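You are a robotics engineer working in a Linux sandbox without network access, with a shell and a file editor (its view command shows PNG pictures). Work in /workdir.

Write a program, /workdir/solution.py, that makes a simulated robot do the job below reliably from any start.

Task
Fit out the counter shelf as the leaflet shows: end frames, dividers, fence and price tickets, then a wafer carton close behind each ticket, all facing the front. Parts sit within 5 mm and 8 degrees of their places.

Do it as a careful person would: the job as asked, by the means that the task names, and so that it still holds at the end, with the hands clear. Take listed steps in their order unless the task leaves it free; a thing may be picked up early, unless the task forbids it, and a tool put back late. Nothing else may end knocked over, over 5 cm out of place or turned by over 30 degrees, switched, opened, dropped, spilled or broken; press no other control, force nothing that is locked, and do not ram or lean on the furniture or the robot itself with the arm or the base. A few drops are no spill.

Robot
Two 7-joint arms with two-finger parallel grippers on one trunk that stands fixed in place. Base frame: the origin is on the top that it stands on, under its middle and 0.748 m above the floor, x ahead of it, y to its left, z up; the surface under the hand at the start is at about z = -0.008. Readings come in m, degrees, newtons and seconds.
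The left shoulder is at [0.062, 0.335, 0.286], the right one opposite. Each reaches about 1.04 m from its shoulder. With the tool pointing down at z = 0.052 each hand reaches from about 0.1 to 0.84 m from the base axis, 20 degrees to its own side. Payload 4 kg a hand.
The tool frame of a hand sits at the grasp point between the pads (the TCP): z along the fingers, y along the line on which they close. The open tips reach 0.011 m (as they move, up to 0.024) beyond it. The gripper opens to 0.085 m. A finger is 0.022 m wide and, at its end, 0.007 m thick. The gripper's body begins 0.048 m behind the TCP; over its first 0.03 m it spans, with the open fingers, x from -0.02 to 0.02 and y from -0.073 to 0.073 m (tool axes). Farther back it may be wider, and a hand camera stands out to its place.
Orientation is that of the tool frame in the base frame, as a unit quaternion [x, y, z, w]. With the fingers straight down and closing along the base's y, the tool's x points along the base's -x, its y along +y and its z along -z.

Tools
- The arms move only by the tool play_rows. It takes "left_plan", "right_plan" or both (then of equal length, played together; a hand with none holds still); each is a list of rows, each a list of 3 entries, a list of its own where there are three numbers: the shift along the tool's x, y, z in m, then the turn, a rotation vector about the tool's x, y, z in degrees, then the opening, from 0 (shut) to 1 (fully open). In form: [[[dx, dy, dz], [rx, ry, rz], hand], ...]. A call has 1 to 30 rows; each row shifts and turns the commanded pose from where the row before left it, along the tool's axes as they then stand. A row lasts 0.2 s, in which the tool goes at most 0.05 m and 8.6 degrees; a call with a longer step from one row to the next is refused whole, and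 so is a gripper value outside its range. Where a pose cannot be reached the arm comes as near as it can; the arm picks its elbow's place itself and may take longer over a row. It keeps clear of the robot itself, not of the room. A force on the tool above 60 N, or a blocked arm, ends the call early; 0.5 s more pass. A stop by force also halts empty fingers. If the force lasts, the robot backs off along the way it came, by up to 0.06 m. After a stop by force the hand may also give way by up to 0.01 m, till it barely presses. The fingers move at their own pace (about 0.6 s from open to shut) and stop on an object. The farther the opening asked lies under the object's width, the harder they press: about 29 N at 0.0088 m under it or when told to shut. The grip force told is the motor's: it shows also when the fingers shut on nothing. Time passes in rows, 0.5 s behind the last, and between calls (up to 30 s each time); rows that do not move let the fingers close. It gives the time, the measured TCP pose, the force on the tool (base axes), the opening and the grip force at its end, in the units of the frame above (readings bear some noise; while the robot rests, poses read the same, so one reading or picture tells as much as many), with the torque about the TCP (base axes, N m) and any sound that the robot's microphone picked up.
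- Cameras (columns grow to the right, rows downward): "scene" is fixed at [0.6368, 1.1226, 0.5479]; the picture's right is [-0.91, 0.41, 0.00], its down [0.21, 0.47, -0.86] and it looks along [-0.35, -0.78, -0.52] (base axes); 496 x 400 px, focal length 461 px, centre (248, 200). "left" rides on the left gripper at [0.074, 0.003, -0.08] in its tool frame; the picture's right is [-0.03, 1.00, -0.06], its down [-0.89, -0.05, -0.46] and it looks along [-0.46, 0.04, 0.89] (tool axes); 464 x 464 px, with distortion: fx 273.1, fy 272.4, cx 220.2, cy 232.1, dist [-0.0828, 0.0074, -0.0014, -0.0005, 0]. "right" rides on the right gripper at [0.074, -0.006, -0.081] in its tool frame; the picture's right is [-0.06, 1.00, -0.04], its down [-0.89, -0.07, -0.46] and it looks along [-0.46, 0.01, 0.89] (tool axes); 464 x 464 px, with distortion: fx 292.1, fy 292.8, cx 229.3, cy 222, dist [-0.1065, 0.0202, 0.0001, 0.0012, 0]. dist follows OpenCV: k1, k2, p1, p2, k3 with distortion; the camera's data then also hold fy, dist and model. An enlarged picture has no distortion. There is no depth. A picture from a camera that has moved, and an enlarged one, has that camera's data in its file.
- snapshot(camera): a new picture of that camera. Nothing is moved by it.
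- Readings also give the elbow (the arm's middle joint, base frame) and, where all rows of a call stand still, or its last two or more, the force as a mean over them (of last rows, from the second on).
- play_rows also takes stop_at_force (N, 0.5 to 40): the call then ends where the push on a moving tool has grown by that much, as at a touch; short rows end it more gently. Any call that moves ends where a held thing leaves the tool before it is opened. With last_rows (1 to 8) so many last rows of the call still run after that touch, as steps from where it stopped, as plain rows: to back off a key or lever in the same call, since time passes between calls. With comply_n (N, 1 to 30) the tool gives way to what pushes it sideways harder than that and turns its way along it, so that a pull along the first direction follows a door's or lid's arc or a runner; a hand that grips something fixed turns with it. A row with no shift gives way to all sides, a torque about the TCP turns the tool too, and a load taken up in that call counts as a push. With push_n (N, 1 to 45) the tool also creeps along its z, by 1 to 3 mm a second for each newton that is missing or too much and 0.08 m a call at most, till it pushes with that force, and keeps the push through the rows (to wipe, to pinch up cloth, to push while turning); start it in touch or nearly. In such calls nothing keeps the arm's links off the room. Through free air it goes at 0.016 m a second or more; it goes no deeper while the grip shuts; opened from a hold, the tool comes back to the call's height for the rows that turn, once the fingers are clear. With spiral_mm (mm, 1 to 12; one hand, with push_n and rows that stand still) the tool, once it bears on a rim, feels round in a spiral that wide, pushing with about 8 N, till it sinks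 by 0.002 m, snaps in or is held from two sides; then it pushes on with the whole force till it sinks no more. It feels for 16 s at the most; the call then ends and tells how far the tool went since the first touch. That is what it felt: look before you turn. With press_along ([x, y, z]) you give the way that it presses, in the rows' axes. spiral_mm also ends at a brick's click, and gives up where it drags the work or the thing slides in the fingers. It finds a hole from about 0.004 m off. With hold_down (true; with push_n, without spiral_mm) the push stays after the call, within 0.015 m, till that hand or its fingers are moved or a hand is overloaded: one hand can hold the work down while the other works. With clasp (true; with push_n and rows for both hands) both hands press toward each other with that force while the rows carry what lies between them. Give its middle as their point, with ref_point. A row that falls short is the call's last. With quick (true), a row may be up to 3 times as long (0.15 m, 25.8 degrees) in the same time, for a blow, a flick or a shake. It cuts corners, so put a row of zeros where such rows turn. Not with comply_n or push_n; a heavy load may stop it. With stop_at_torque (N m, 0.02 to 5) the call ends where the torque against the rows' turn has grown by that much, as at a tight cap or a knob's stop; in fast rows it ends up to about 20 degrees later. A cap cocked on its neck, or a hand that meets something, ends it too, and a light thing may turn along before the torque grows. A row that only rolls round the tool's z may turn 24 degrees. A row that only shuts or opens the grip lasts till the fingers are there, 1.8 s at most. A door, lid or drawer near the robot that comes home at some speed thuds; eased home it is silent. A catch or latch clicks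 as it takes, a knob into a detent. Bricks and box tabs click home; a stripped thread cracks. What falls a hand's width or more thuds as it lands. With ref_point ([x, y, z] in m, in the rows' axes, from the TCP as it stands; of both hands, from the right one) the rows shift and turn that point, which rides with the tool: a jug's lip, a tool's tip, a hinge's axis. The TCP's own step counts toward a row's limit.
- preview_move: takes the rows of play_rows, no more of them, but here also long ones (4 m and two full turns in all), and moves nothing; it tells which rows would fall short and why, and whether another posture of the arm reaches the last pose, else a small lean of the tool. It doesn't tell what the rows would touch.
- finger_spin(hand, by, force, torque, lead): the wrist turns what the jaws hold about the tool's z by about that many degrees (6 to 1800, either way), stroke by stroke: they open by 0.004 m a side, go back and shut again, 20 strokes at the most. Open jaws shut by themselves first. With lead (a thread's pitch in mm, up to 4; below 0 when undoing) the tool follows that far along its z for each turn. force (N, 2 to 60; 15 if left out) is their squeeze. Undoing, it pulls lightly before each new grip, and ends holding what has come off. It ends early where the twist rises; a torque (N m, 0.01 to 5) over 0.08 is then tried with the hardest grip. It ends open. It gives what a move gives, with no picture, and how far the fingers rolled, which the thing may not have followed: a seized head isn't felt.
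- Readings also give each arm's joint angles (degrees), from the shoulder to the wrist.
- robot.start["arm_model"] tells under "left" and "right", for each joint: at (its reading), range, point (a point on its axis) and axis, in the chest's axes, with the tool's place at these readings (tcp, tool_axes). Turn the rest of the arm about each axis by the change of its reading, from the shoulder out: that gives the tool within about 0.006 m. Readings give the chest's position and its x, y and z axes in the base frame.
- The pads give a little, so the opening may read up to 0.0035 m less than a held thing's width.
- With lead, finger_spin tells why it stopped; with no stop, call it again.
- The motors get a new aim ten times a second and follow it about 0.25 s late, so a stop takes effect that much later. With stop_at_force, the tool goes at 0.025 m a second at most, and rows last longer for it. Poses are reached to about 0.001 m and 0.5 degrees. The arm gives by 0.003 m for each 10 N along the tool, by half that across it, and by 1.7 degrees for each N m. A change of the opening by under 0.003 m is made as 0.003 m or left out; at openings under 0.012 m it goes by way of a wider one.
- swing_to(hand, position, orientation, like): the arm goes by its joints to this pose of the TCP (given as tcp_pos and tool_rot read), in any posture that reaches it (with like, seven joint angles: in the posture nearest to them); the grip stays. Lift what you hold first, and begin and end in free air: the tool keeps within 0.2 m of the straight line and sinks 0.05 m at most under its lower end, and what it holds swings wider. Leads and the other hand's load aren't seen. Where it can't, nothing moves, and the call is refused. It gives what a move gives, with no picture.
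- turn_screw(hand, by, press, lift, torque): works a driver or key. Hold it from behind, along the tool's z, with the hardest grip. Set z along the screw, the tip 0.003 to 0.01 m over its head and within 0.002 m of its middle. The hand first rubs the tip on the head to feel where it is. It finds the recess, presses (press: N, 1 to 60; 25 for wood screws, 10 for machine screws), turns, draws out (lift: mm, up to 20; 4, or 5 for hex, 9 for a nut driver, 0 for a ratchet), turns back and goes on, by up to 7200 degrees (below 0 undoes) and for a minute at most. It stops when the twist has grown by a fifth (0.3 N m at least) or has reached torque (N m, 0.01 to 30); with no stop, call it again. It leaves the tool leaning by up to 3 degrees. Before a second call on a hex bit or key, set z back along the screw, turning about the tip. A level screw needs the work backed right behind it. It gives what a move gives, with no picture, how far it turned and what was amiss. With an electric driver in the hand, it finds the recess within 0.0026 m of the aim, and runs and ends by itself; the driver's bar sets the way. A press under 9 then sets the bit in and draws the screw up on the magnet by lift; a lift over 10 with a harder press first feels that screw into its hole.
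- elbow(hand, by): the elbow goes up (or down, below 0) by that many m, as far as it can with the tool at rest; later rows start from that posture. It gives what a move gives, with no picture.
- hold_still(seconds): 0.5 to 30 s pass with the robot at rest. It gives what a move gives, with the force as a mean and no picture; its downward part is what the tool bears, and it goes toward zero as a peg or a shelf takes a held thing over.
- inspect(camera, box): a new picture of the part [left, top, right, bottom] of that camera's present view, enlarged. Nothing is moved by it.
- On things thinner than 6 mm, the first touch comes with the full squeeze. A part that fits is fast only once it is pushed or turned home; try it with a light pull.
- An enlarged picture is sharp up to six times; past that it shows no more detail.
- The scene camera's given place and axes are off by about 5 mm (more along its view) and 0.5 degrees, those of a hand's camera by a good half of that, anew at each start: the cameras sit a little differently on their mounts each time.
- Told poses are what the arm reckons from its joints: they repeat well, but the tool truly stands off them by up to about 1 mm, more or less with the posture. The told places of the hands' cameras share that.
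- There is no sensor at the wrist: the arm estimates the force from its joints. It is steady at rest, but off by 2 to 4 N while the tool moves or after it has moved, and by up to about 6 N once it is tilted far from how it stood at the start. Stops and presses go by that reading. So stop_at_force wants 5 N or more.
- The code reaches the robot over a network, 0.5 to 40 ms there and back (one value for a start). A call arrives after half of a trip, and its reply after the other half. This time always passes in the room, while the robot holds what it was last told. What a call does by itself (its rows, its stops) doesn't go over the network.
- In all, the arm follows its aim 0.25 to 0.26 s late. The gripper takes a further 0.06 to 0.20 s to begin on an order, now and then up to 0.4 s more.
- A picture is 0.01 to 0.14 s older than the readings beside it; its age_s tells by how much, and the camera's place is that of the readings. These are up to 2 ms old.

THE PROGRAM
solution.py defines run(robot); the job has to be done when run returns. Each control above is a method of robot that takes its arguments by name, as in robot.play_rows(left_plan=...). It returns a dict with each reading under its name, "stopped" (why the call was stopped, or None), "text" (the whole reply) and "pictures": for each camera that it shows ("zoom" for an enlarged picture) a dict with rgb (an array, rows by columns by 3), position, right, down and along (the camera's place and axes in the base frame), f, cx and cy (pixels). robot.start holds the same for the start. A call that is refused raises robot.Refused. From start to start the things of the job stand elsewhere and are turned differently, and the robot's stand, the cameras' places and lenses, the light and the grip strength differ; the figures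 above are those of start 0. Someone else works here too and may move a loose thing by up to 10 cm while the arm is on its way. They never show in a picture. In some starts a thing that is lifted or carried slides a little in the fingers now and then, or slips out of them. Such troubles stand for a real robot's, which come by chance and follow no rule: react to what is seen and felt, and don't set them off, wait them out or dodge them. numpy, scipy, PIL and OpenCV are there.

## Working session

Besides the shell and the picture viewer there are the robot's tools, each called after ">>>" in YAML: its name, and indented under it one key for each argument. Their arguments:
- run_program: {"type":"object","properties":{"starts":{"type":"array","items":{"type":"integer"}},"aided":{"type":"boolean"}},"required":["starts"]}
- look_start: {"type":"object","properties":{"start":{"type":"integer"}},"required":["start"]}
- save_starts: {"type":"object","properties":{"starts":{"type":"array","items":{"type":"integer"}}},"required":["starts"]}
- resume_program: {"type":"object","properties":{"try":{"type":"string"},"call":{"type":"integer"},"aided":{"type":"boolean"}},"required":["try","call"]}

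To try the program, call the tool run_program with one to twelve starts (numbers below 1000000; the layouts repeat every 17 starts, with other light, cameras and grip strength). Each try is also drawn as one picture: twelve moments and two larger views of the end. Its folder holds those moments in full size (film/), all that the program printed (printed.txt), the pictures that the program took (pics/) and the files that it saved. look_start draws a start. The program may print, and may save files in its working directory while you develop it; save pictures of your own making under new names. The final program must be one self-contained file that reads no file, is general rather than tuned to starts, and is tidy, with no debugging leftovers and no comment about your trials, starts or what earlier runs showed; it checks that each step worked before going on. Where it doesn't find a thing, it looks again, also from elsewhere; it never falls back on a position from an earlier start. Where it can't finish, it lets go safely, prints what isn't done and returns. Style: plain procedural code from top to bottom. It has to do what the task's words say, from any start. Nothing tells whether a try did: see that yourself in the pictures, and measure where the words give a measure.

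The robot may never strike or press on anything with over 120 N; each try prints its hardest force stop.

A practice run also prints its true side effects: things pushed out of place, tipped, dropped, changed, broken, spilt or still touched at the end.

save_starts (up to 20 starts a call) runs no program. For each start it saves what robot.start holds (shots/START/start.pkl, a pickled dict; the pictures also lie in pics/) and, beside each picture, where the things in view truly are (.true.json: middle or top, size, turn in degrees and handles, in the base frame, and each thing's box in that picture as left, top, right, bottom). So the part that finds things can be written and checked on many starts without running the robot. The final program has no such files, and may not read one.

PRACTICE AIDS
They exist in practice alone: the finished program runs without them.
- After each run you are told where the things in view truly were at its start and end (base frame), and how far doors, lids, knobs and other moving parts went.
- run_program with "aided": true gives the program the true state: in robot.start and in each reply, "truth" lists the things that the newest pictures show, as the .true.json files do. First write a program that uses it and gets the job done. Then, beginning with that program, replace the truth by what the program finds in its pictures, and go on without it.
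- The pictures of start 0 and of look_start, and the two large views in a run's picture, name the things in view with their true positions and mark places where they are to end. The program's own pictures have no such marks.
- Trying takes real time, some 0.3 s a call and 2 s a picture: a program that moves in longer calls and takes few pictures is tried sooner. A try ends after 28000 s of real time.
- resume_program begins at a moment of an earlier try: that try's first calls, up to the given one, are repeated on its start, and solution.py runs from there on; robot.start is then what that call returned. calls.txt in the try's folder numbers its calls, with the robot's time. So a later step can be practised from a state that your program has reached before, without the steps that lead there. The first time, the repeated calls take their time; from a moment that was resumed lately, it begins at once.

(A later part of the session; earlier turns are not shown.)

View /workdir/start0/pics/000_left.png

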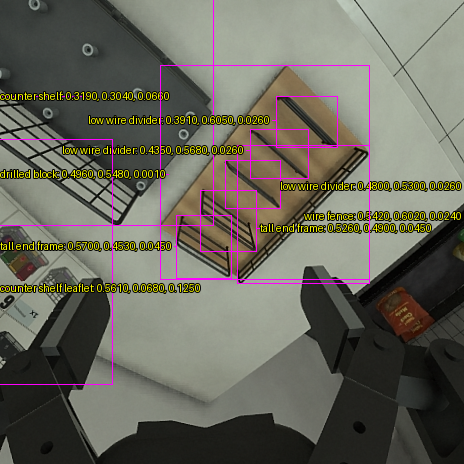

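```bash
cd /workdir; ls; ls runs | tail -20; wc -l src/*; cat src/p1_base.py src/p2_shapes.py
```

```text
geo0.py
lib0.py
mont.py
off.py
pics
runs
shots
solution.py
src
start0
tmp
021_start9
022_start16
022_start2
022_start9
023_start0
023_start18
023_start23
023_start27
023_start30
023_start31
024_start100
024_start101
024_start102
024_start103
024_start104
024_start105
025_start106
025_start107
025_start108
025_start109
    104 src/dev.py
      0 src/old
    143 src/p1_base.py
    192 src/p2_shapes.py
    435 src/p3_vision.py
    304 src/p4_motion.py
    195 src/p5_grasps.py
    231 src/p6_survey.py
    404 src/p7_job.py
     35 src/x1.py
     12 src/x10.py
     14 src/x11.py
     55 src/x2.py
     67 src/x3.py
     82 src/x4.py
     11 src/x5.py
     19 src/x6.py
     28 src/x7.py
     28 src/x8.py
     44 src/x9.py
   2403 total
"""Fit out the counter shelf in the leaflet's order: end frames, dividers, tickets, fence, cartons.

Lengths are in metres and angles in degrees. A pose is a 4 x 4 matrix in the base frame. The frame
of a part has its origin under the middle of its foot, x along it, -y to its front and z up.
"""
import contextlib
import functools
import itertools

import cv2
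import numpy as np
from scipy.ndimage import gaussian_filter1d, map_coordinates, maximum_filter, maximum_filter1d
from scipy.optimize import least_squares
from scipy.spatial import cKDTree
from scipy.spatial.transform import Rotation

# The kit at its nominal size; the true size is measured on the shelf. The shelf's origin lies on
# the counter under its middle front socket.
STEPS = ("end frame", "divider", "ticket", "fence", "carton")
COLOURS = ("red", "yellow", "green", "purple")  # left to right, as on the leaflet
LANES = (-0.117, -0.039, 0.039, 0.117)
RAILS = (-0.156, -0.078, 0.0, 0.078, 0.156)
SOCKETS = np.array([(x, y, 0.05) for y in (0.0, 0.1) for x in RAILS]
                   + [(-0.148, -0.024, 0.05), (0.148, -0.024, 0.05)])
RIM_INNER, RIM_OUTER = 0.0044, 0.0068
SIZE = {"end frame": (0.104, 0.004, 0.102), "divider": (0.104, 0.004, 0.062),
        "fence": (0.3, 0.004, 0.059), "ticket": (0.06, 0.003, 0.05), "carton": (0.06, 0.03, 0.125)}
BARS = {"end frame": (0.026, 0.0555, 0.085), "divider": (0.026, 0.045), "fence": (0.026, 0.042)}
SUPPLY_FLOOR, SUPPLY_TOP = 0.004, 0.019
CARTON_ROWS_APART, WEB_WIDTH = 0.065, 0.028  # in the delivery insert
# How busy and how light the print on a front (-1) or a back (1) is at each tenth of the height.
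PRINTS = {("ticket", -1): ((0.3, 0.6, 0.9, 1.0, 1.0, 0.5, 0.3, 0.7, 0.5), (0.5, 0.3, -0.3, -0.4, 0.0, 0.7, -0.7, 0.6, -0.4)),
          ("ticket", 1): ((0.0,) * 9, (0.0,) * 9),
          ("carton", -1): ((0.3, 0.2, 0.2, 0.3, 0.3, 0.4, 0.8, 0.8, 0.3), (-0.3, -0.6, 0.3, 0.5, -0.9, 0.2, 1.0, -0.8, -0.2)),
          ("carton", 1): ((0.4, 0.8, 0.9, 0.9, 0.5, 0.1, 0.3, 0.3, 0.1), (-0.5, -0.2, 0.2, 0.8, 0.1, -0.9, 0.3, 0.6, -0.3))}

# The robot.
HANDS = ("left", "right")
OTHER = {"left": "right", "right": "left"}
SHOULDER = {"left": np.array([0.06, 0.33, 0.286]), "right": np.array([0.06, -0.33, 0.286])}
POLE = (0, 0, 0.1), (-0.136, 0, 0.647)
UPPER_ARM, FOREARM, WRIST_BEHIND_TCP = 0.4208, 0.3143, 0.3095
FULL_OPENING, PINCH_DEPTH = 0.085, 0.006
PARKING = {"left": (0.22, 0.6, 0.34, 50), "right": (0.3, -0.1, 0.37, 45)}
PARKED_JOINTS = {"left": [-39, 0, 20, 101, 0, 80, 10], "right": [44, 3, 0, 92, 0, 85, 1]}

# What a detour is worth when grasps are weighed against each other.
EXTRA_CARRY, HAND_OVER = 4, 16

UP = np.array([0.0, 0.0, 1.0])
world = {}
chance = np.random.default_rng(0)


class Trouble(Exception):
    """A step did not work out."""


# ---------------------------------------------------------------- geometry

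def shift(x=0.0, y=0.0, z=0.0):
    pose = np.eye(4)
    pose[:3, 3] = x, y, z
    return pose


def turn(axis, degrees):
    i, j = {"x": (1, 2), "y": (2, 0), "z": (0, 1)}[axis]
    c, s = np.cos(np.radians(degrees)), np.sin(np.radians(degrees))
    pose = np.eye(4)
    pose[i, i], pose[i, j], pose[j, i], pose[j, j] = c, -s, s, c
    return pose


def nudge(six):
    """The pose made of a shift and a rotation vector (in radians)."""
    pose = shift(*six[:3])
    pose[:3, :3] = cv2.Rodrigues(np.array(six[3:6], float))[0]
    return pose


def about(pivot, change):
    """A change given in the pivot's frame, as it acts in the frame that the pivot is given in."""
    return pivot @ change @ inverse(pivot)


def inverse(pose):
    return np.linalg.inv(pose)


def carry(pose, points):
    return np.asarray(points, float) @ pose[:3, :3].T + pose[:3, 3]


def rotation_vector(pose):
    return np.degrees(Rotation.from_matrix(pose[:3, :3]).as_rotvec())


def angle_between(a, b):
    return length(rotation_vector(inverse(a) @ b))


def yaw_of(pose):
    return np.degrees(np.arctan2(pose[1, 0], pose[0, 0]))


def wrapped(degrees):
    return (degrees + 180) % 360 - 180


def length(vectors):
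    return np.linalg.norm(vectors, axis=-1)


def unit(vectors):
    return vectors / np.maximum(length(vectors), 1e-12)[..., None]


def scaled(x=0.0, y=0.0, z=0.0):
    """A shift given in the kit's nominal measures."""
    return shift(*world["scale"] * np.array([x, y, z]))


def size_of(kind):
    return world["scale"] * np.array(SIZE[kind])


def corners(size, floor=0.0):
    """The corners of a box that stands on its frame's origin, from the height floor up."""
    return np.array([(x * size[0], y * size[1], z)
                     for z in (floor, size[2]) for x in (-0.5, 0.5) for y in (-0.5, 0.5)])


def hand_pose(x, y, z, heading, tilt=0.0, lean=0.0):
    """Fingers down, the camera's side toward heading; tilt leans the wrist to that side."""
    return shift(x, y, z) @ turn("z", heading) @ turn("x", 180 + lean) @ turn("y", -tilt)


def hand_numbers(pose):
    """The arguments of hand_pose that give this pose."""
    heading = np.arctan2(pose[0, 1], -pose[1, 1])
    tilt = np.arctan2(-pose[2, 0], -pose[2, 2])
    return np.r_[pose[:3, 3], np.degrees([heading, tilt, np.arcsin(-pose[2, 1])])]


# ---------------------------------------------------------------- shapes
# A prism is given by its two end faces. A solid is a prism given by ten outward planes.

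def brick(x, y, z):
    return np.array([[(x[0], y[0], h), (x[1], y[0], h), (x[1], y[1], h), (x[0], y[1], h)] for h in z])


def rod(a, b, radius):
    along = unit(np.subtract(b, a))
    across = unit(np.cross(along, (0, 1, 0) if abs(along[1]) < 0.9 else UP))
    angles = (np.arange(8)[:, None] + 0.5) * np.pi / 4
    ring = 1.05 * radius * (np.cos(angles) * across + np.sin(angles) * np.cross(along, across))
    return np.array([ring + a, ring + b])


def solids_of(prisms):
    solids = []
    for prism in prisms:
        axis = prism[1, 0] - prism[0, 0]
        normals = unit(np.vstack([np.cross(np.roll(prism[0], 1, 0) - prism[0], axis), axis, axis]))
        planes = np.column_stack([normals, -(normals * np.vstack([prism[0], prism[:, 0]])).sum(1)])
        planes *= -np.sign(planes @ np.r_[prism.mean((0, 1)), 1])[:, None]
        solids.append(planes[np.arange(10) % len(planes)])
    return np.reshape(solids, (-1, 10, 4))


def beads(a, b, pitch):
    """Evenly spread points from a to b, at most a pitch apart."""
    return np.linspace(a, b, int(np.ceil(length(np.subtract(b, a)).max() / pitch)) + 1)


def skin_of(prism, pitch):
    """Points all over a prism's surface."""
    face = prism[0]
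    rings = [np.vstack([beads(a, b, pitch)[1:] for a, b in zip(ring, np.roll(ring, 1, 0))])
             for ring in beads(face, 0.9 * face.mean(0) + 0.1 * face, 2 * pitch)]
    axis = prism[1, 0] - face[0]
    return np.vstack([*beads(rings[0], rings[0] + axis, pitch), *rings[1:], *(ring + axis for ring in rings[1:])])


def distances(points, solids):
    """How far each point (columns) lies outside each solid (rows)."""
    planes = solids.transpose(1, 0, 2).reshape(-1, 4).astype(np.float32)
    heights = planes[:, :3] @ points.T.astype(np.float32) + planes[:, 3:]
    return heights.reshape(10, len(solids), len(points)).max(0)


def gap(points, solids):
    """The least distance between the points and the solids, as far as it is under 5 cm."""
    near = distances(points[::12], solids).min(1) < 0.09
    return distances(points, solids[near]).min(initial=0.05)


def screened(eye, points, solids, beyond=-0.004):
    """Whether a solid cuts the line of sight to each point, up to so far beyond it."""
    rays = points - eye
    height = (solids @ np.r_[eye, 1]).T[..., None].astype(np.float32)
    slope = (solids[..., :3].transpose(1, 0, 2) @ unit(rays).T).astype(np.float32) + 1e-9
    crossing = -height / slope
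    enter = np.where(slope < 0, crossing, 0).max(0)
    leave = np.where(slope > 0, crossing, np.inf).min(0)
    return (enter < np.minimum(leave, length(rays) + beyond)).any(0)


def tip_reach(opening):
    """How far the finger tips stand beyond the TCP at this opening."""
    return np.sqrt(0.0572 ** 2 - (opening / 2 - 0.005) ** 2) - 0.033


def hand_prisms(opening):
    """The hand in the tool frame, from the fingers back to the wrist."""
    pad, tip = opening / 2, tip_reach(opening)
    knuckle_y = np.interp(opening, (0, 0.0425), (0.0625, 0.069))
    knuckle_z = np.interp(opening, (0, FULL_OPENING), (-0.066, -0.088))
    finger = [(pad, tip), (pad + 0.007, tip), (pad + 0.012, tip - 0.009),
              (pad + 0.013, tip - 0.038), (pad, tip - 0.038)]
    link = [(pad, tip - 0.038), (pad + 0.015, tip - 0.038), (0.02, -0.08), (0.006, -0.08)]
    knuckle = [(pad + 0.013, tip - 0.038), (pad + 0.029, tip - 0.043), (knuckle_y, knuckle_z + 0.003),
               (knuckle_y, knuckle_z - 0.007), (0.035, -0.095), (0.02, -0.08)]
    prisms = [np.array([[(x, side * y, z) for y, z in outline] for x in (-half, half)])
              for outline, half in ((finger, 0.011), (link, 0.0195), (knuckle, 0.0135))
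              for side in (-1, 1)]
    return prisms + [brick((-0.016, 0.016), (-0.042, 0.042), (-0.048, -0.095)),
                     brick((-0.053, -0.03), (-0.018, 0.018), (-0.08, -0.12)),
                     brick((0.064, 0.098), (-0.02, 0.02), (-0.076, -0.115)),
                     brick((0.03, 0.08), (-0.046, 0.046), (-0.138, -0.168)),
                     rod((0, 0, -0.095), (0, 0, -0.35), 0.039)]


@functools.lru_cache(maxsize=None)
def hand_body(opening):
    """The hand's solids and points on its surface, in the tool frame."""
    prisms = hand_prisms(opening)
    pitches = [0.004] * 2 + [0.008] * 4 + [0.012] * 4 + [0.02]
    return solids_of(prisms), np.vstack([skin_of(*pair) for pair in zip(prisms, pitches)])


def wires_of(kind):
    """The straight pieces of a wire part: their ends and radius."""
    half, top, bend = SIZE[kind][0] / 2 - 0.002, SIZE[kind][2] - 0.002, 0.0085
    side = [(half, 0.002), (half, top - bend), (half - 0.29 * bend, top - 0.29 * bend), (half - bend, top)]
    hoop = side + [(-x, z) for x, z in side[::-1]]
    pieces = [(a, b, 0.002) for a, b in zip(hoop, hoop[1:])]
    pieces += [((-half, z), (half, z), 0.0017) for z in BARS[kind]]
    if kind == "fence":
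        pieces += [((x, BARS[kind][0]), (x, top), 0.001) for x in np.linspace(-half, half, 9)[1:-1]]
    scale = world["scale"]
    return [(scale * np.array([a[0], 0, a[1]]), scale * np.array([b[0], 0, b[1]]), scale * radius)
            for a, b, radius in pieces]


@functools.lru_cache(maxsize=None)
def part_body(kind):
    """A part's solids and points all over it, in its own frame."""
    if kind in BARS:
        wires = wires_of(kind)
        return solids_of([rod(*wire) for wire in wires]), np.vstack([beads(a, b, 0.004) for a, b, _ in wires])
    x, y, z = size_of(kind)
    prism = brick((-x / 2, x / 2), (-y / 2, y / 2), (0, z))
    return solids_of([prism]), skin_of(prism, 0.006)


def pose_of(part):
    return tool_pose(part["hand"]) @ inverse(part["grasp"]) if part["hand"] else part["pose"]


def middle_of(kind, pose):
    return pose @ shift(z=size_of(kind)[2] / 2)


def is_over_shelf(kind, pose):
    x, y, _ = carry(inverse(world["shelf"]), middle_of(kind, pose)[:3, 3]) / world["scale"]
    return abs(x) < 0.168 and -0.06 < y < 0.124


def stood_up(part, pose):
    """The pose nearest to this one at which the part stands upright, in its seat on the shelf or in the supply."""
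    floor = part["place"][2, 3] if is_over_shelf(part["kind"], pose) else SUPPLY_FLOOR
    x, y, _ = carry(pose, 0.7 * size_of(part["kind"])[2] * UP)
    return shift(x, y, world["counter"] + floor) @ turn("z", yaw_of(pose))


def shelf_solids():
    prisms = [brick((-0.168, 0.168), (-0.048, 0.124), (0, 0.028)),
              brick((-0.154, 0.154), (-0.06, -0.048), (0, 0.03)),
              brick((-0.166, 0.166), (0.116, 0.124), (0, 0.154))]
    prisms += [rod(socket * (1, 1, 0), socket - (0, 0, 0.002), RIM_OUTER) for socket in SOCKETS]
    return solids_of([world["scale"] * prism for prism in prisms]) @ inverse(world["shelf"])


def supply_prisms():
    """The drilled block and the delivery insert, as they lie round the slots of their parts."""
    for supply in ("block", "insert"):
        feet = [carry(part["home"], corners(size_of(part["kind"]))[:4])[:, :2] for part in world["parts"]
                if part["supply"] == supply and part["home"] is not None]
        if feet:
            middle, sides, angle = cv2.minAreaRect(np.float32(np.vstack(feet)))
            rim = cv2.boxPoints((middle, np.add(sides, 0.028), angle))
            yield np.array([[(x, y, world["counter"] + z) for x, y in rim] for z in (0, SUPPLY_TOP - 0.002)])


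def scenery(without=None):
    """The solids of all that stands still. Tops are taken a little low, since finger tips may touch them."""
    robot = [rod(SHOULDER[hand] * (1, 1, 0), SHOULDER[hand] + 0.05 * UP, 0.052) for hand in HANDS]
    robot += [rod((0, 0, -0.01), (0, 0, 0.08), 0.05), rod((-0.08, 0, 0.115), (0.06, 0, 0.115), 0.025), rod(*POLE, 0.025)]
    solids = [solids_of([brick((-2, 2), (-2, 2), (-1, world["counter"] - 0.002))] + robot + [*supply_prisms()])]
    if world["shelf"] is not None:
        solids.append(shelf_solids())
    return np.vstack(solids + [part_body(part["kind"])[0] @ inverse(part["pose"]) for part in world["parts"]
                               if part is not without and not part["hand"] and not part["lost"]])


def back_room():
    """The room that belongs to the leaflet and to the wall, behind the site where the shelf was first seen."""
    wall = solids_of([brick((0.46, 1), (-2, 2), (-1, 2))]) @ turn("z", 45)
    if world["site"] is None:
        return wall
    slope = np.array([[(x, y, z) for y, z in ((0.17, 0), (0.35, 0.27), (0.6, 0.27), (0.6, 0))] for x in (-0.35, 0.4)])
    return np.vstack([wall, solids_of([slope]) @ inverse(world["site"])])


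def wrist_of(pose):
    return pose[:3, 3] - WRIST_BEHIND_TCP * pose[:3, 2]


def arm_solids(hand):
    """The arm and its hand as they stand now."""
    pose, elbow = tool_pose(hand), np.array(world["readings"][hand + "_elbow"])
    links = solids_of([rod(SHOULDER[hand], elbow, 0.05), rod(elbow, wrist_of(pose), 0.05)])
    return np.vstack([links, hand_body(round(grip_width(hand), 3))[0] @ inverse(pose)])wc: src/old: Is a directory
```

```bash
cd /workdir; cat src/p3_vision.py
```

```text
# ---------------------------------------------------------------- pictures

def view_from(picture, hand):
    told = np.eye(4)
    told[:3] = np.column_stack([picture[key] for key in ("right", "down", "along", "position")])
    return {"rgb": picture["rgb"], "hand": hand, "told": told, "maps": {},
            "focal": np.array([picture["f"], picture.get("fy", picture["f"])]),
            "centre": np.array([picture["cx"], picture["cy"]]) - 0.5,
            "dist": picture.get("dist"),
            "hands": [(tool_pose(h), grip_width(h)) for h in HANDS],
            "other arm": arm_solids(OTHER[hand])}


def camera_pose(view):
    return view["told"] @ world["mount error"][view["hand"]]


def project(view, points):
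    """Pixel places (column, row) of points given in the base frame."""
    local = carry(inverse(camera_pose(view)), points)
    flat = local[..., :2] / np.maximum(local[..., 2:], 1e-3)
    if view["dist"] is not None:
        k1, k2, p1, p2, k3 = view["dist"]
        x, y = np.moveaxis(np.clip(flat, -1.6, 1.6), -1, 0)
        r2 = np.minimum(x * x + y * y, 2.5)
        flat = flat * (1 + r2 * (k1 + r2 * (k2 + r2 * k3)))[..., None] + np.stack(
            [2 * p1 * x * y + p2 * (r2 + 2 * x * x), 2 * p2 * x * y + p1 * (r2 + 2 * y * y)], -1)
    return flat * view["focal"] + view["centre"]


def lens_at(hand, pose):
    """What is needed to project into this hand's camera with the tool at this pose."""
    return dict(world["lens"][hand], told=pose @ world["mount"][hand])


def look(hand, points=None):
    """A picture from this hand's camera, enlarged round the points if there are any."""
    if points is not None:
        side = world["lens"][hand]["rgb"].shape[0]
        pixels = np.clip(project(lens_at(hand, tool_pose(hand)), points), 0, side)
        half = max(np.ptp(pixels, axis=0).max() / 2 + 14, side / 12)
        if half < 0.42 * side:
            middle = np.clip((pixels.min(0) + pixels.max(0)) / 2, half, side - half)
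            box = [int(round(v)) for v in (*(middle - half), *(middle + half))]
            return view_from(world["robot"].inspect(camera=hand, box=box)["pictures"]["zoom"], hand)
    return view_from(world["robot"].snapshot(camera=hand)["pictures"][hand], hand)


def sample(image, pixels):
    return map_coordinates(image, [pixels[..., 1], pixels[..., 0]], order=1, mode="nearest")


def hidden_by_hands(view):
    mask = np.zeros(view["rgb"].shape[:2], np.uint8)
    for pose, opening in view["hands"]:
        for prism in hand_prisms(opening):
            points = carry(pose, prism.reshape(-1, 3))
            if carry(inverse(camera_pose(view)), points)[:, 2].min() > 0.004:
                pixels = np.round(np.clip(project(view, points), -2e4, 2e4) * 8).astype(np.int32)
                cv2.fillConvexPoly(mask, cv2.convexHull(pixels), 1, shift=3)
    mask = cv2.dilate(mask, np.ones((3, 3), np.uint8), iterations=5)
    mask[:2] = mask[-2:] = mask[:, :2] = mask[:, -2:] = 1
    return mask


def picture_map(view, name):
    """One figure for each pixel: whether a hand hides it, how bright or dark it is, or how like a colour."""
    if name not in view["maps"]:
        r, g, b = np.moveaxis(view["rgb"] / world["cast"][view["hand"]], -1, 0)
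        if name == "hidden":
            image = hidden_by_hands(view)
        elif name == "bright":
            image = (r + g + b) / 3
        elif name == "dark":
            image = -0.5 * np.log(np.maximum(np.maximum(r, g), b) + 15)
        else:
            excess = {"red": r - g - np.abs(g - b) / 2, "yellow": np.minimum(r, g) - b,
                      "green": 1.4 * (g - np.maximum(r, b)), "purple": 1.3 * (np.minimum(b, 1.5 * r) - g)}[name]
            image = np.maximum(excess / 150, 0)
        view["maps"][name] = image.astype(np.float32)
    return view["maps"][name]


def flatten(view, name, middle, half, step):
    """A map of the picture laid onto the level square round middle; columns along x, rows along y."""
    ticks = np.arange(-round(half / step), round(half / step) + 1) * step
    x, y = np.meshgrid(ticks, ticks)
    points = np.stack([x, y, 0 * x], -1) + middle
    return sample(picture_map(view, name), project(view, points)), points


def looked_at(view, height):
    """Where the middle of the picture's free part meets a level plane."""
    camera = camera_pose(view)
    ray = camera[:3, :3] @ np.r_[(np.array([0.5, 0.4]) * view["rgb"].shape[0] - view["centre"]) / view["focal"], 1]
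    return camera[:3, 3] + ray * (height - camera[2, 3]) / ray[2]


# ---------------------------------------------------------------- finding the shelf

def rim_likeness(image, step):
    """How much each place of a flattened picture looks like the bright rim of a socket."""
    inner, outer = world["scale"] * RIM_INNER, world["scale"] * RIM_OUTER
    ticks = np.arange(-round(0.009 / step), round(0.009 / step) + 1) * step
    radius = np.hypot(*np.meshgrid(ticks, ticks))
    disc = (radius < outer + 0.002).astype(np.float32)
    disc /= disc.sum()
    rim = np.clip((radius - inner) / 0.001 + 0.5, 0, 1) * np.clip((outer - radius) / 0.001 + 0.5, 0, 1)
    rim -= (rim * disc).sum()
    spread = cv2.filter2D(image ** 2, -1, disc) - cv2.filter2D(image, -1, disc) ** 2
    return cv2.filter2D(image, -1, rim * disc) / np.sqrt((np.abs(spread) + 9) * (rim ** 2 * disc).sum())


def guess_shelf(views, least):
    """Pose and scale of the shelf from the pattern of at least so many of its sockets, or None."""
    height, rims = world["counter"] + SOCKETS[0, 2] * world["scale"], np.zeros(0, complex)
    for view in views:
        image, points = flatten(view, "bright", looked_at(view, height), 0.36, 0.001)
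        likeness = rim_likeness(image, 0.001)
        peaks = (likeness == maximum_filter(likeness, 11)) & (likeness > 0.35)
        new = (points[peaks] @ (1, 1j, 0))[np.argsort(-likeness[peaks])[:10 + 50 // len(views)]]
        rims = np.r_[rims, new[np.abs(new[:, None] - rims).min(1, initial=1) > 0.005]]
    pattern = SOCKETS @ (1, 1j, 0)
    most, best = least - 1, None
    for a, b in itertools.permutations(rims, 2):
        factor = (b - a) / (pattern[2] - pattern[0])
        if 0.82 < abs(factor) < 1.18:
            for first in (0, 1, 2, 5, 6, 7):
                gaps = np.abs((a + factor * (pattern - pattern[first]))[:, None] - rims)
                hit = gaps.min(1) < 0.005
                if hit.sum() > most and hit[10:].any():
                    most, best = hit.sum(), np.polyfit(pattern[hit], rims[gaps.argmin(1)[hit]], 1)
    if best is None:
        return None
    factor, origin = best
    return shift(origin.real, origin.imag, world["counter"]) @ turn("z", np.angle(factor, deg=True)), abs(factor)


def find_rims(view, search):
    """The numbers and pixel places of the sockets seen within search of where they should be."""
    angles = np.linspace(0, 2 * np.pi, 48, endpoint=False)
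    spokes = np.column_stack([np.cos(angles), np.sin(angles), 0 * angles])
    numbers, pixels = [], []
    for number, middle in enumerate(carry(world["shelf"], world["scale"] * SOCKETS)):
        if sample(picture_map(view, "hidden"), project(view, middle + 0.008 * spokes)).any():
            continue
        image, points = flatten(view, "bright", middle, search + 0.009, 0.0003)
        likeness = rim_likeness(image, 0.0003)[30:-30, 30:-30]
        if likeness.max() < 0.55:
            continue
        points = points[30:-30, 30:-30].reshape(-1, 3)
        middle = points[np.argmax(likeness.ravel() - 8 * length(points - middle))]
        offset = 0
        for radius, sign in ((RIM_INNER, 1), (RIM_OUTER, -1)):
            radii = radius * world["scale"] + np.linspace(-0.001, 0.001, 41)
            profiles = sample(picture_map(view, "bright"), project(view, middle + radii[:, None, None] * spokes))
            slopes = sign * gaussian_filter1d(profiles, 5, axis=0, order=1, mode="nearest")
            offset = offset + radii[slopes.argmax(0)] @ spokes / len(spokes)
        numbers.append(number)
        pixels.append(project(view, middle + offset))
    return np.array(numbers, int), np.reshape(pixels, (-1, 2))


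def rim_misses(view, numbers, pixels, shelf):
    """About how far, in millimetres, the sighted sockets lie from those of a shelf at this pose."""
    points = carry(shelf, world["scale"] * SOCKETS[numbers])
    return (300 * (project(view, points) - pixels) / view["focal"]).ravel()


def calibrate(hand, views, measure_kit):
    """Fit the camera's seat on its mount together with the shelf's pose. Returns the mean miss in mm.

    The arm's own error at each picture is fitted as well, and held small.
    """
    stiffness = np.r_[[20] * 3, [12] * 3, [0] * 5 if measure_kit else [50, 50, 120, 30, 1e4],
                      np.tile([170] * 3 + [50] * 3, len(views))]
    for search in (0.021, 0.008, 0.003):
        sightings = [(view, *find_rims(view, search)) for view in views]
        if sum(len(numbers) >= 4 for _, numbers, _ in sightings) < 4:
            return np.inf
        shelf, scale = world["shelf"], world["scale"]

        def misses(x):
            world["mount error"][hand] = nudge(x)
            world["shelf"] = shelf @ nudge([*x[6:9], 0, 0, x[9]])
            world["scale"] = scale + x[10]
            return np.concatenate([stiffness * x] + [
                rim_misses(*sighting, world["shelf"] @ nudge(arm_error))
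                for sighting, arm_error in zip(sightings, x[11:].reshape(-1, 6))])

        best = least_squares(misses, np.zeros(len(stiffness)), loss="soft_l1", f_scale=0.2, x_scale=1e-3).x
        miss = np.abs(misses(best)).mean()
    return miss


def shelf_is_gone(views):
    """Whether the shelf's sockets fail to show where they should be in plain view."""
    ring = RIM_OUTER * np.array([turn("z", angle)[:3, 0] for angle in range(0, 360, 30)])
    rims = carry(world["shelf"], world["scale"] * (SOCKETS[:, None] + ring)).reshape(-1, 3)
    due = 0
    for view in views:
        covered = screened(camera_pose(view)[:3, 3], rims, np.vstack([scenery(), view["other arm"]]))
        covered |= sample(picture_map(view, "hidden"), project(view, rims)) > 0
        due += (covered.reshape(len(SOCKETS), -1).mean(1) < 0.3).sum()
    return sum(len(find_rims(view, 0.003)[0]) for view in views) < (due - 2) / 8


def shelf_drift(views):
    """The level shift and turn that brings the shelf to where its sockets are seen, or None if too few are."""
    sightings = [(view, *find_rims(view, 0.005)) for view in views]
    if len({number for _, numbers, _ in sightings for number in numbers}) < 4:
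        return None

    def misses(x):
        shelf = world["shelf"] @ nudge([x[0], x[1], 0, 0, 0, x[2]])
        return np.concatenate([x * (30, 30, 20)] + [rim_misses(*sighting, shelf) for sighting in sightings])

    x, y, angle = least_squares(misses, np.zeros(3), loss="soft_l1", f_scale=0.3, x_scale=1e-3).x
    return nudge([x, y, 0, 0, 0, angle])


# ---------------------------------------------------------------- finding the parts

def face_edges(kind, normal):
    """The four edges of a box's face, each as a row of points in the part's frame."""
    box = corners(size_of(kind))
    face = box[(box - box.mean(0)) @ normal > 0][[0, 1, 3, 2]]
    return [np.linspace(a + 0.001 * unit(b - a), b + 0.001 * unit(a - b), 6 + int(length(a - b) / 0.003))
            for a, b in zip(face, np.roll(face, 1, 0))]


def outline(kind, eye, up):
    """Points of a part's outline as seen from the eye, and the outward direction at each; all in its frame.

    Of a box, the upper face stands out by its light, and faces seen at a flat angle lose their colour.
    """
    points, outward = [np.zeros((0, 3))], [np.zeros((0, 3))]
    if kind in BARS:
        for a, b, radius in wires_of(kind):
            spine = beads(a, b, max(length(b - a) / 27, 0.004 if radius > 0.0013 else 0.008))
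            across = unit(np.cross(b - a, spine - eye))
            for side in (across, -across):
                free = ~screened(eye, spine + (radius + 0.001) * side, part_body(kind)[0], beyond=1)
                points.append((spine + radius * side)[free])
                outward.append(side[free])
    else:
        for normal in np.vstack([np.eye(3), -np.eye(3)]):
            edges = face_edges(kind, normal)
            middle, upper = np.vstack(edges).mean(0), normal @ up == np.abs(up).max()
            for edge in edges if normal @ unit(eye - middle) > (0.1 if upper else 0.45) else []:
                across = unit(np.cross(edge[-1] - edge[0], edge - eye))
                across *= np.sign(((edge - middle) * across).sum(1))[:, None]
                free = upper | ~screened(eye, edge + 0.0001 * across, part_body(kind)[0], beyond=1)
                points.append(edge[free])
                outward.append(across[free])
    return np.vstack(points), np.vstack(outward)


def edge_profiles(part, pose, view, solids, offsets):
    """The visible outline in the base frame, how much like the part's edge the picture is at these
    offsets across it, and the share of the outline that is visible."""
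    eye = camera_pose(view)[:3, 3]
    points, outward = outline(part["kind"], carry(inverse(pose), eye), pose[2, :3])
    points, outward = carry(pose, points), outward @ pose[:3, :3].T
    seen = sample(picture_map(view, "hidden"), project(view, points)) == 0
    seen &= ~screened(eye, points, np.vstack([solids, view["other arm"]]))
    points, outward = points[seen], outward[seen]
    pixels = project(view, points[:, None] + outward[:, None] * offsets[:, None])
    blur = max(0.7 * length(pose[:3, 3] - eye) / view["focal"][0], 0.0003) / (offsets[1] - offsets[0])
    profiles = sample(picture_map(view, part["colour"]), pixels)
    drop = np.maximum(-3 * blur * gaussian_filter1d(profiles, blur, axis=1, order=1, mode="nearest"), 0)
    likeness = drop / (drop + 0.1)
    likeness[sample(picture_map(view, "hidden"), pixels) > 0] = 0.15
    return points, outward, likeness, seen.sum() / max(len(seen), 1)


def polish(part, pose, views, leeway, pivot=None, rounds=5):
    """Fit a part's outline to the pictures. The leeway is three shifts and three turns in the pivot's axes.

    Returns the pose, the share of the visible outline that lies on an edge, and the share that is visible.
    """
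    pivot = middle_of(part["kind"], pose) if pivot is None else pivot
    leeway = np.r_[leeway[:3], np.radians(leeway[3:])] + 1e-9
    solids = scenery(without=part)
    step, moved = 0.0002, np.zeros(6)
    offsets = step * np.arange(-110, 111)
    for spread in (*0.5 ** np.arange(rounds), 0):
        now = pivot @ nudge(moved)
        sights = [edge_profiles(part, now @ inverse(pivot) @ pose, view, solids, offsets) for view in views]
        points, outward, likeness = (np.vstack([sight[i] for sight in sights]) for i in range(3))
        if len(points) < 12:
            return pose, 0.0, 0.0
        outward = outward @ now[:3, :3]
        levers = np.hstack([outward, np.cross(carry(inverse(now), points), outward)]) / step
        starts = np.arange(len(points)) * len(offsets)
        best = np.zeros(6)
        for width in spread * 0.6 ** np.arange(5 if spread else 0):
            slack = 0.25 * width * length(levers * leeway).mean()
            widened = gaussian_filter1d(maximum_filter1d(likeness, 1 + 2 * int(slack), axis=1), 0.5 + slack, axis=1)
            trials = best + width * leeway * np.vstack([np.zeros(6), chance.normal(size=(600, 6))])
            places = np.clip(trials @ levers.T + len(offsets) / 2, 0, len(offsets) - 1).astype(int)
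            scores = widened.ravel()[places + starts].mean(1) - 0.002 * (((moved + trials) / leeway) ** 2).sum(1)
            best = trials[scores.argmax()]
        moved += best
    on_edge = likeness[:, np.abs(offsets) < 0.0007].max(1) > 0.4
    return now @ inverse(pivot) @ pose, on_edge.mean(), np.mean([sight[3] for sight in sights])


def fit_standing(part, pose, views):
    """Polish the pose of a part that stands on the floor of its seat, where a thin one may lean a little."""
    twist = 0.15 / size_of(part["kind"])[0]
    if part["kind"] != "carton":
        return polish(part, pose, views, (0.003, 0.002, 0.001, 3, twist / 4, twist), pivot=pose @ shift(z=0.01), rounds=4)
    return polish(part, stood_up(part, pose), views, (0.003, 0.003, 0.0005, 0, 0, twist), rounds=4)


def fit_lying(part, pose, views):
    """Polish the pose of a part that lies flat on the side that is now most nearly down."""
    middle = middle_of(part["kind"], pose)
    axis = max(np.vstack([middle[:3, :3].T, -middle[:3, :3].T]), key=lambda each: each[2])
    pivot = shift(*middle[:3, 3])
    level = about(pivot, nudge([0, 0, 0, *unit(np.cross(axis, UP)) * np.arccos(min(axis[2], 1))]))
    return polish(part, level @ pose, views, (0.003, 0.003, 0.003, 0, 0, 0.15 / max(size_of(part["kind"]))), pivot, rounds=4)


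def traces(view, colour, level):
    """The pixels that may lie on a wire, or on the edge of a face of this colour."""
    image = cv2.GaussianBlur(picture_map(view, colour), (0, 0), 0.7)
    patch = cv2.getStructuringElement(cv2.MORPH_ELLIPSE, (1 + 2 * int(view["focal"][0] / 45),) * 2)
    cross = cv2.getStructuringElement(cv2.MORPH_CROSS, (3, 3))
    if colour == "dark":
        return cv2.dilate(cv2.morphologyEx(image, cv2.MORPH_TOPHAT, patch), cross) > level
    return cv2.morphologyEx(image, cv2.MORPH_GRADIENT, np.ones((3, 3), np.uint8)) > level


def carve(part, views, middle, heights, level):
    """The points of free space round middle that lie on such traces in most of the pictures."""
    pitch = 0.0025
    ticks = np.arange(-0.24, 0.24, pitch)
    layer = np.stack(np.meshgrid(ticks + middle[0], ticks + middle[1], [world["counter"]]), -1).reshape(-1, 3)
    verdicts = [np.where(picture_map(view, "hidden") > 0, 0, 2.0 * traces(view, part["colour"], level) - 1)
                for view in views]
    solids, cloud = scenery(without=part), []
    for height in np.arange(*heights, pitch):
        points, hits, misses = layer + height * UP, np.zeros(len(layer)), np.zeros(len(layer))
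        for view, verdict in zip(views, verdicts):
            columns, rows = np.clip(project(view, points) + 0.5, 0, len(verdict) - 1).astype(int).T
            hits, misses = hits + (verdict[rows, columns] > 0), misses + (verdict[rows, columns] < 0)
            alive = misses <= len(views) // (5 if part["kind"] in BARS else 3)
            points, hits, misses = points[alive], hits[alive], misses[alive]
        points = points[hits >= 3 + (misses > 0)]
        cloud.append(points[distances(points, solids).min(0) > 0.0025])
    return np.vstack(cloud)


def nestle(kind, model, cloud, upright):
    """Different poses of the part at which these of its points lie within the cloud, the best first."""
    tree, count = cKDTree(cloud), 1000
    model = model[chance.choice(len(model), 48, replace=False)] - size_of(kind)[2] / 2 * UP
    turns = Rotation.from_quat(chance.normal(size=(count, 4)) * ((0, 0, 1, 1) if upright else 1)).as_matrix()
    middles = cloud[chance.integers(len(cloud), size=count)] - turns @ model.mean(0)
    if upright:
        middles[:, 2] = world["counter"] + SUPPLY_FLOOR + size_of(kind)[2] / 2
    free = np.array([1, 1, 0 if upright else 1])
    for radius in np.geomspace(0.03, 0.004, 16):
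        points = model @ turns.transpose(0, 2, 1) + middles[:, None]
        misses, nearest = tree.query(points, eps=0.3, distance_upper_bound=3 * radius)
        weights = (1e-9 + 1 / (1 + (misses / radius) ** 2))[..., None]
        weights /= weights.sum(1, keepdims=True)
        targets = points + (cloud[nearest % len(cloud)] - points) * free
        source, target = (weights * points).sum(1), (weights * targets).sum(1)
        overlap = ((targets - target[:, None]) * weights * free).transpose(0, 2, 1) @ ((points - source[:, None]) * free)
        left, _, right = np.linalg.svd(overlap + np.diag(1.0 - free) + 1e-7 * np.eye(3))
        left[:, :, 2] *= np.linalg.det(left @ right)[:, None]
        turns = left @ right @ turns
        middles = (left @ right @ (middles - source)[..., None])[..., 0] + target
    underside = (kind not in BARS) & (turns[:, 2] @ model.mean(0) < 0)
    poses, taken = [], []
    for i in np.argsort(np.clip(misses, 0.002, 0.006).mean(1) + underside)[:300]:
        if all(other.query(points[i])[0].max() > 0.008 for other in taken):
            pose = shift(*middles[i])
            pose[:3, :3] = turns[i]
            poses.append(pose @ shift(z=-size_of(kind)[2] / 2))
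            taken.append(cKDTree(carry(poses[-1], part_body(kind)[1])))
    return poses


def detect(part, views, middle, upright):
    """The pose of a part somewhere round middle, or None. Upright means as it stands in the supply."""
    kind, heights = part["kind"], (0.002, 0.2)
    leeway = (0.004, 0.004, 0.001, 3, 0.3, 4) if upright else (0.005, 0.005, 0.005, 8, 6, 6)
    if kind == "fence":
        leeway = (*leeway[:4], leeway[4] / 3, leeway[5] / 3)
    if kind in BARS:
        models = [part_body(kind)[1]]
    elif upright:
        models, heights = [np.vstack(face_edges(kind, UP))], SUPPLY_FLOOR + size_of(kind)[2] + np.array([-0.002, 0.003])
    else:
        models = [np.vstack(face_edges(kind, normal)) for normal in np.eye(3)[kind == "ticket":]]
    best, found = 0.0, None
    for level in (0.17, 0.12, 0.24, 0.08):
        cloud = carve(part, views, middle, heights, level)
        for model in models if len(cloud) > 30 else []:
            for pose in nestle(kind, model, cloud, upright)[:5]:
                pose, match, seen = polish(part, pose, views, leeway, rounds=3)
                inside = distances(carry(pose, part_body(kind)[1]), scenery(without=part)).min(0) < 0.001
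                score = match * min(1, 0.6 + seen) - inside.mean()
                if score > best:
                    best, found = score, pose
        if best > 0.8:
            break
    return found if best > 0.6 else None


def print_misfit(part, pose, views):
    """How badly the bands of print on a box at this pose agree with the pictures."""
    heights = np.linspace(0.07, 0.93, 44)
    x, z = np.meshgrid(np.linspace(-0.41, 0.41, 50), heights)
    solids, misfit = scenery(without=part), 0.0
    for side, view in itertools.product((-1, 1), views):
        points = carry(pose, np.stack([x, 0 * x + side / 2, z], -1) * size_of(part["kind"]))
        eye, pixels = camera_pose(view)[:3, 3], project(view, points)
        covered = screened(eye, points.reshape(-1, 3), np.vstack([solids, view["other arm"]])).reshape(x.shape)
        seen = maximum_filter1d((covered + sample(picture_map(view, "hidden"), pixels)).max(1), 7) == 0
        face = np.log(15 + np.dstack([sample(view["rgb"][..., i] * 1.0, pixels) for i in range(3)]))
        fine, coarse = (cv2.GaussianBlur(face, (0, 0), sigmaX=sigma, sigmaY=1.2) for sigma in (1, 5))
        busy = np.clip(np.log2(length(fine - coarse).mean(1) / 0.025 + 1e-6) / 3, 0, 1)
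        tone = fine.mean((1, 2))
        light = np.clip((tone - gaussian_filter1d(tone * seen, 6) / gaussian_filter1d(seen + 1e-6, 6)) / 0.1, -1, 1)
        busy_print, light_print = (np.interp(10 * heights, range(1, 10), row) for row in PRINTS[part["kind"], side])
        facing = side * pose[:3, 1] @ unit(eye - points.mean((0, 1)))
        misfit += np.clip(2.5 * facing - 0.4, 0, 1) * (seen * ((busy - busy_print) ** 2 + (light - light_print) ** 2 / 3)).mean()
    return misfit
```

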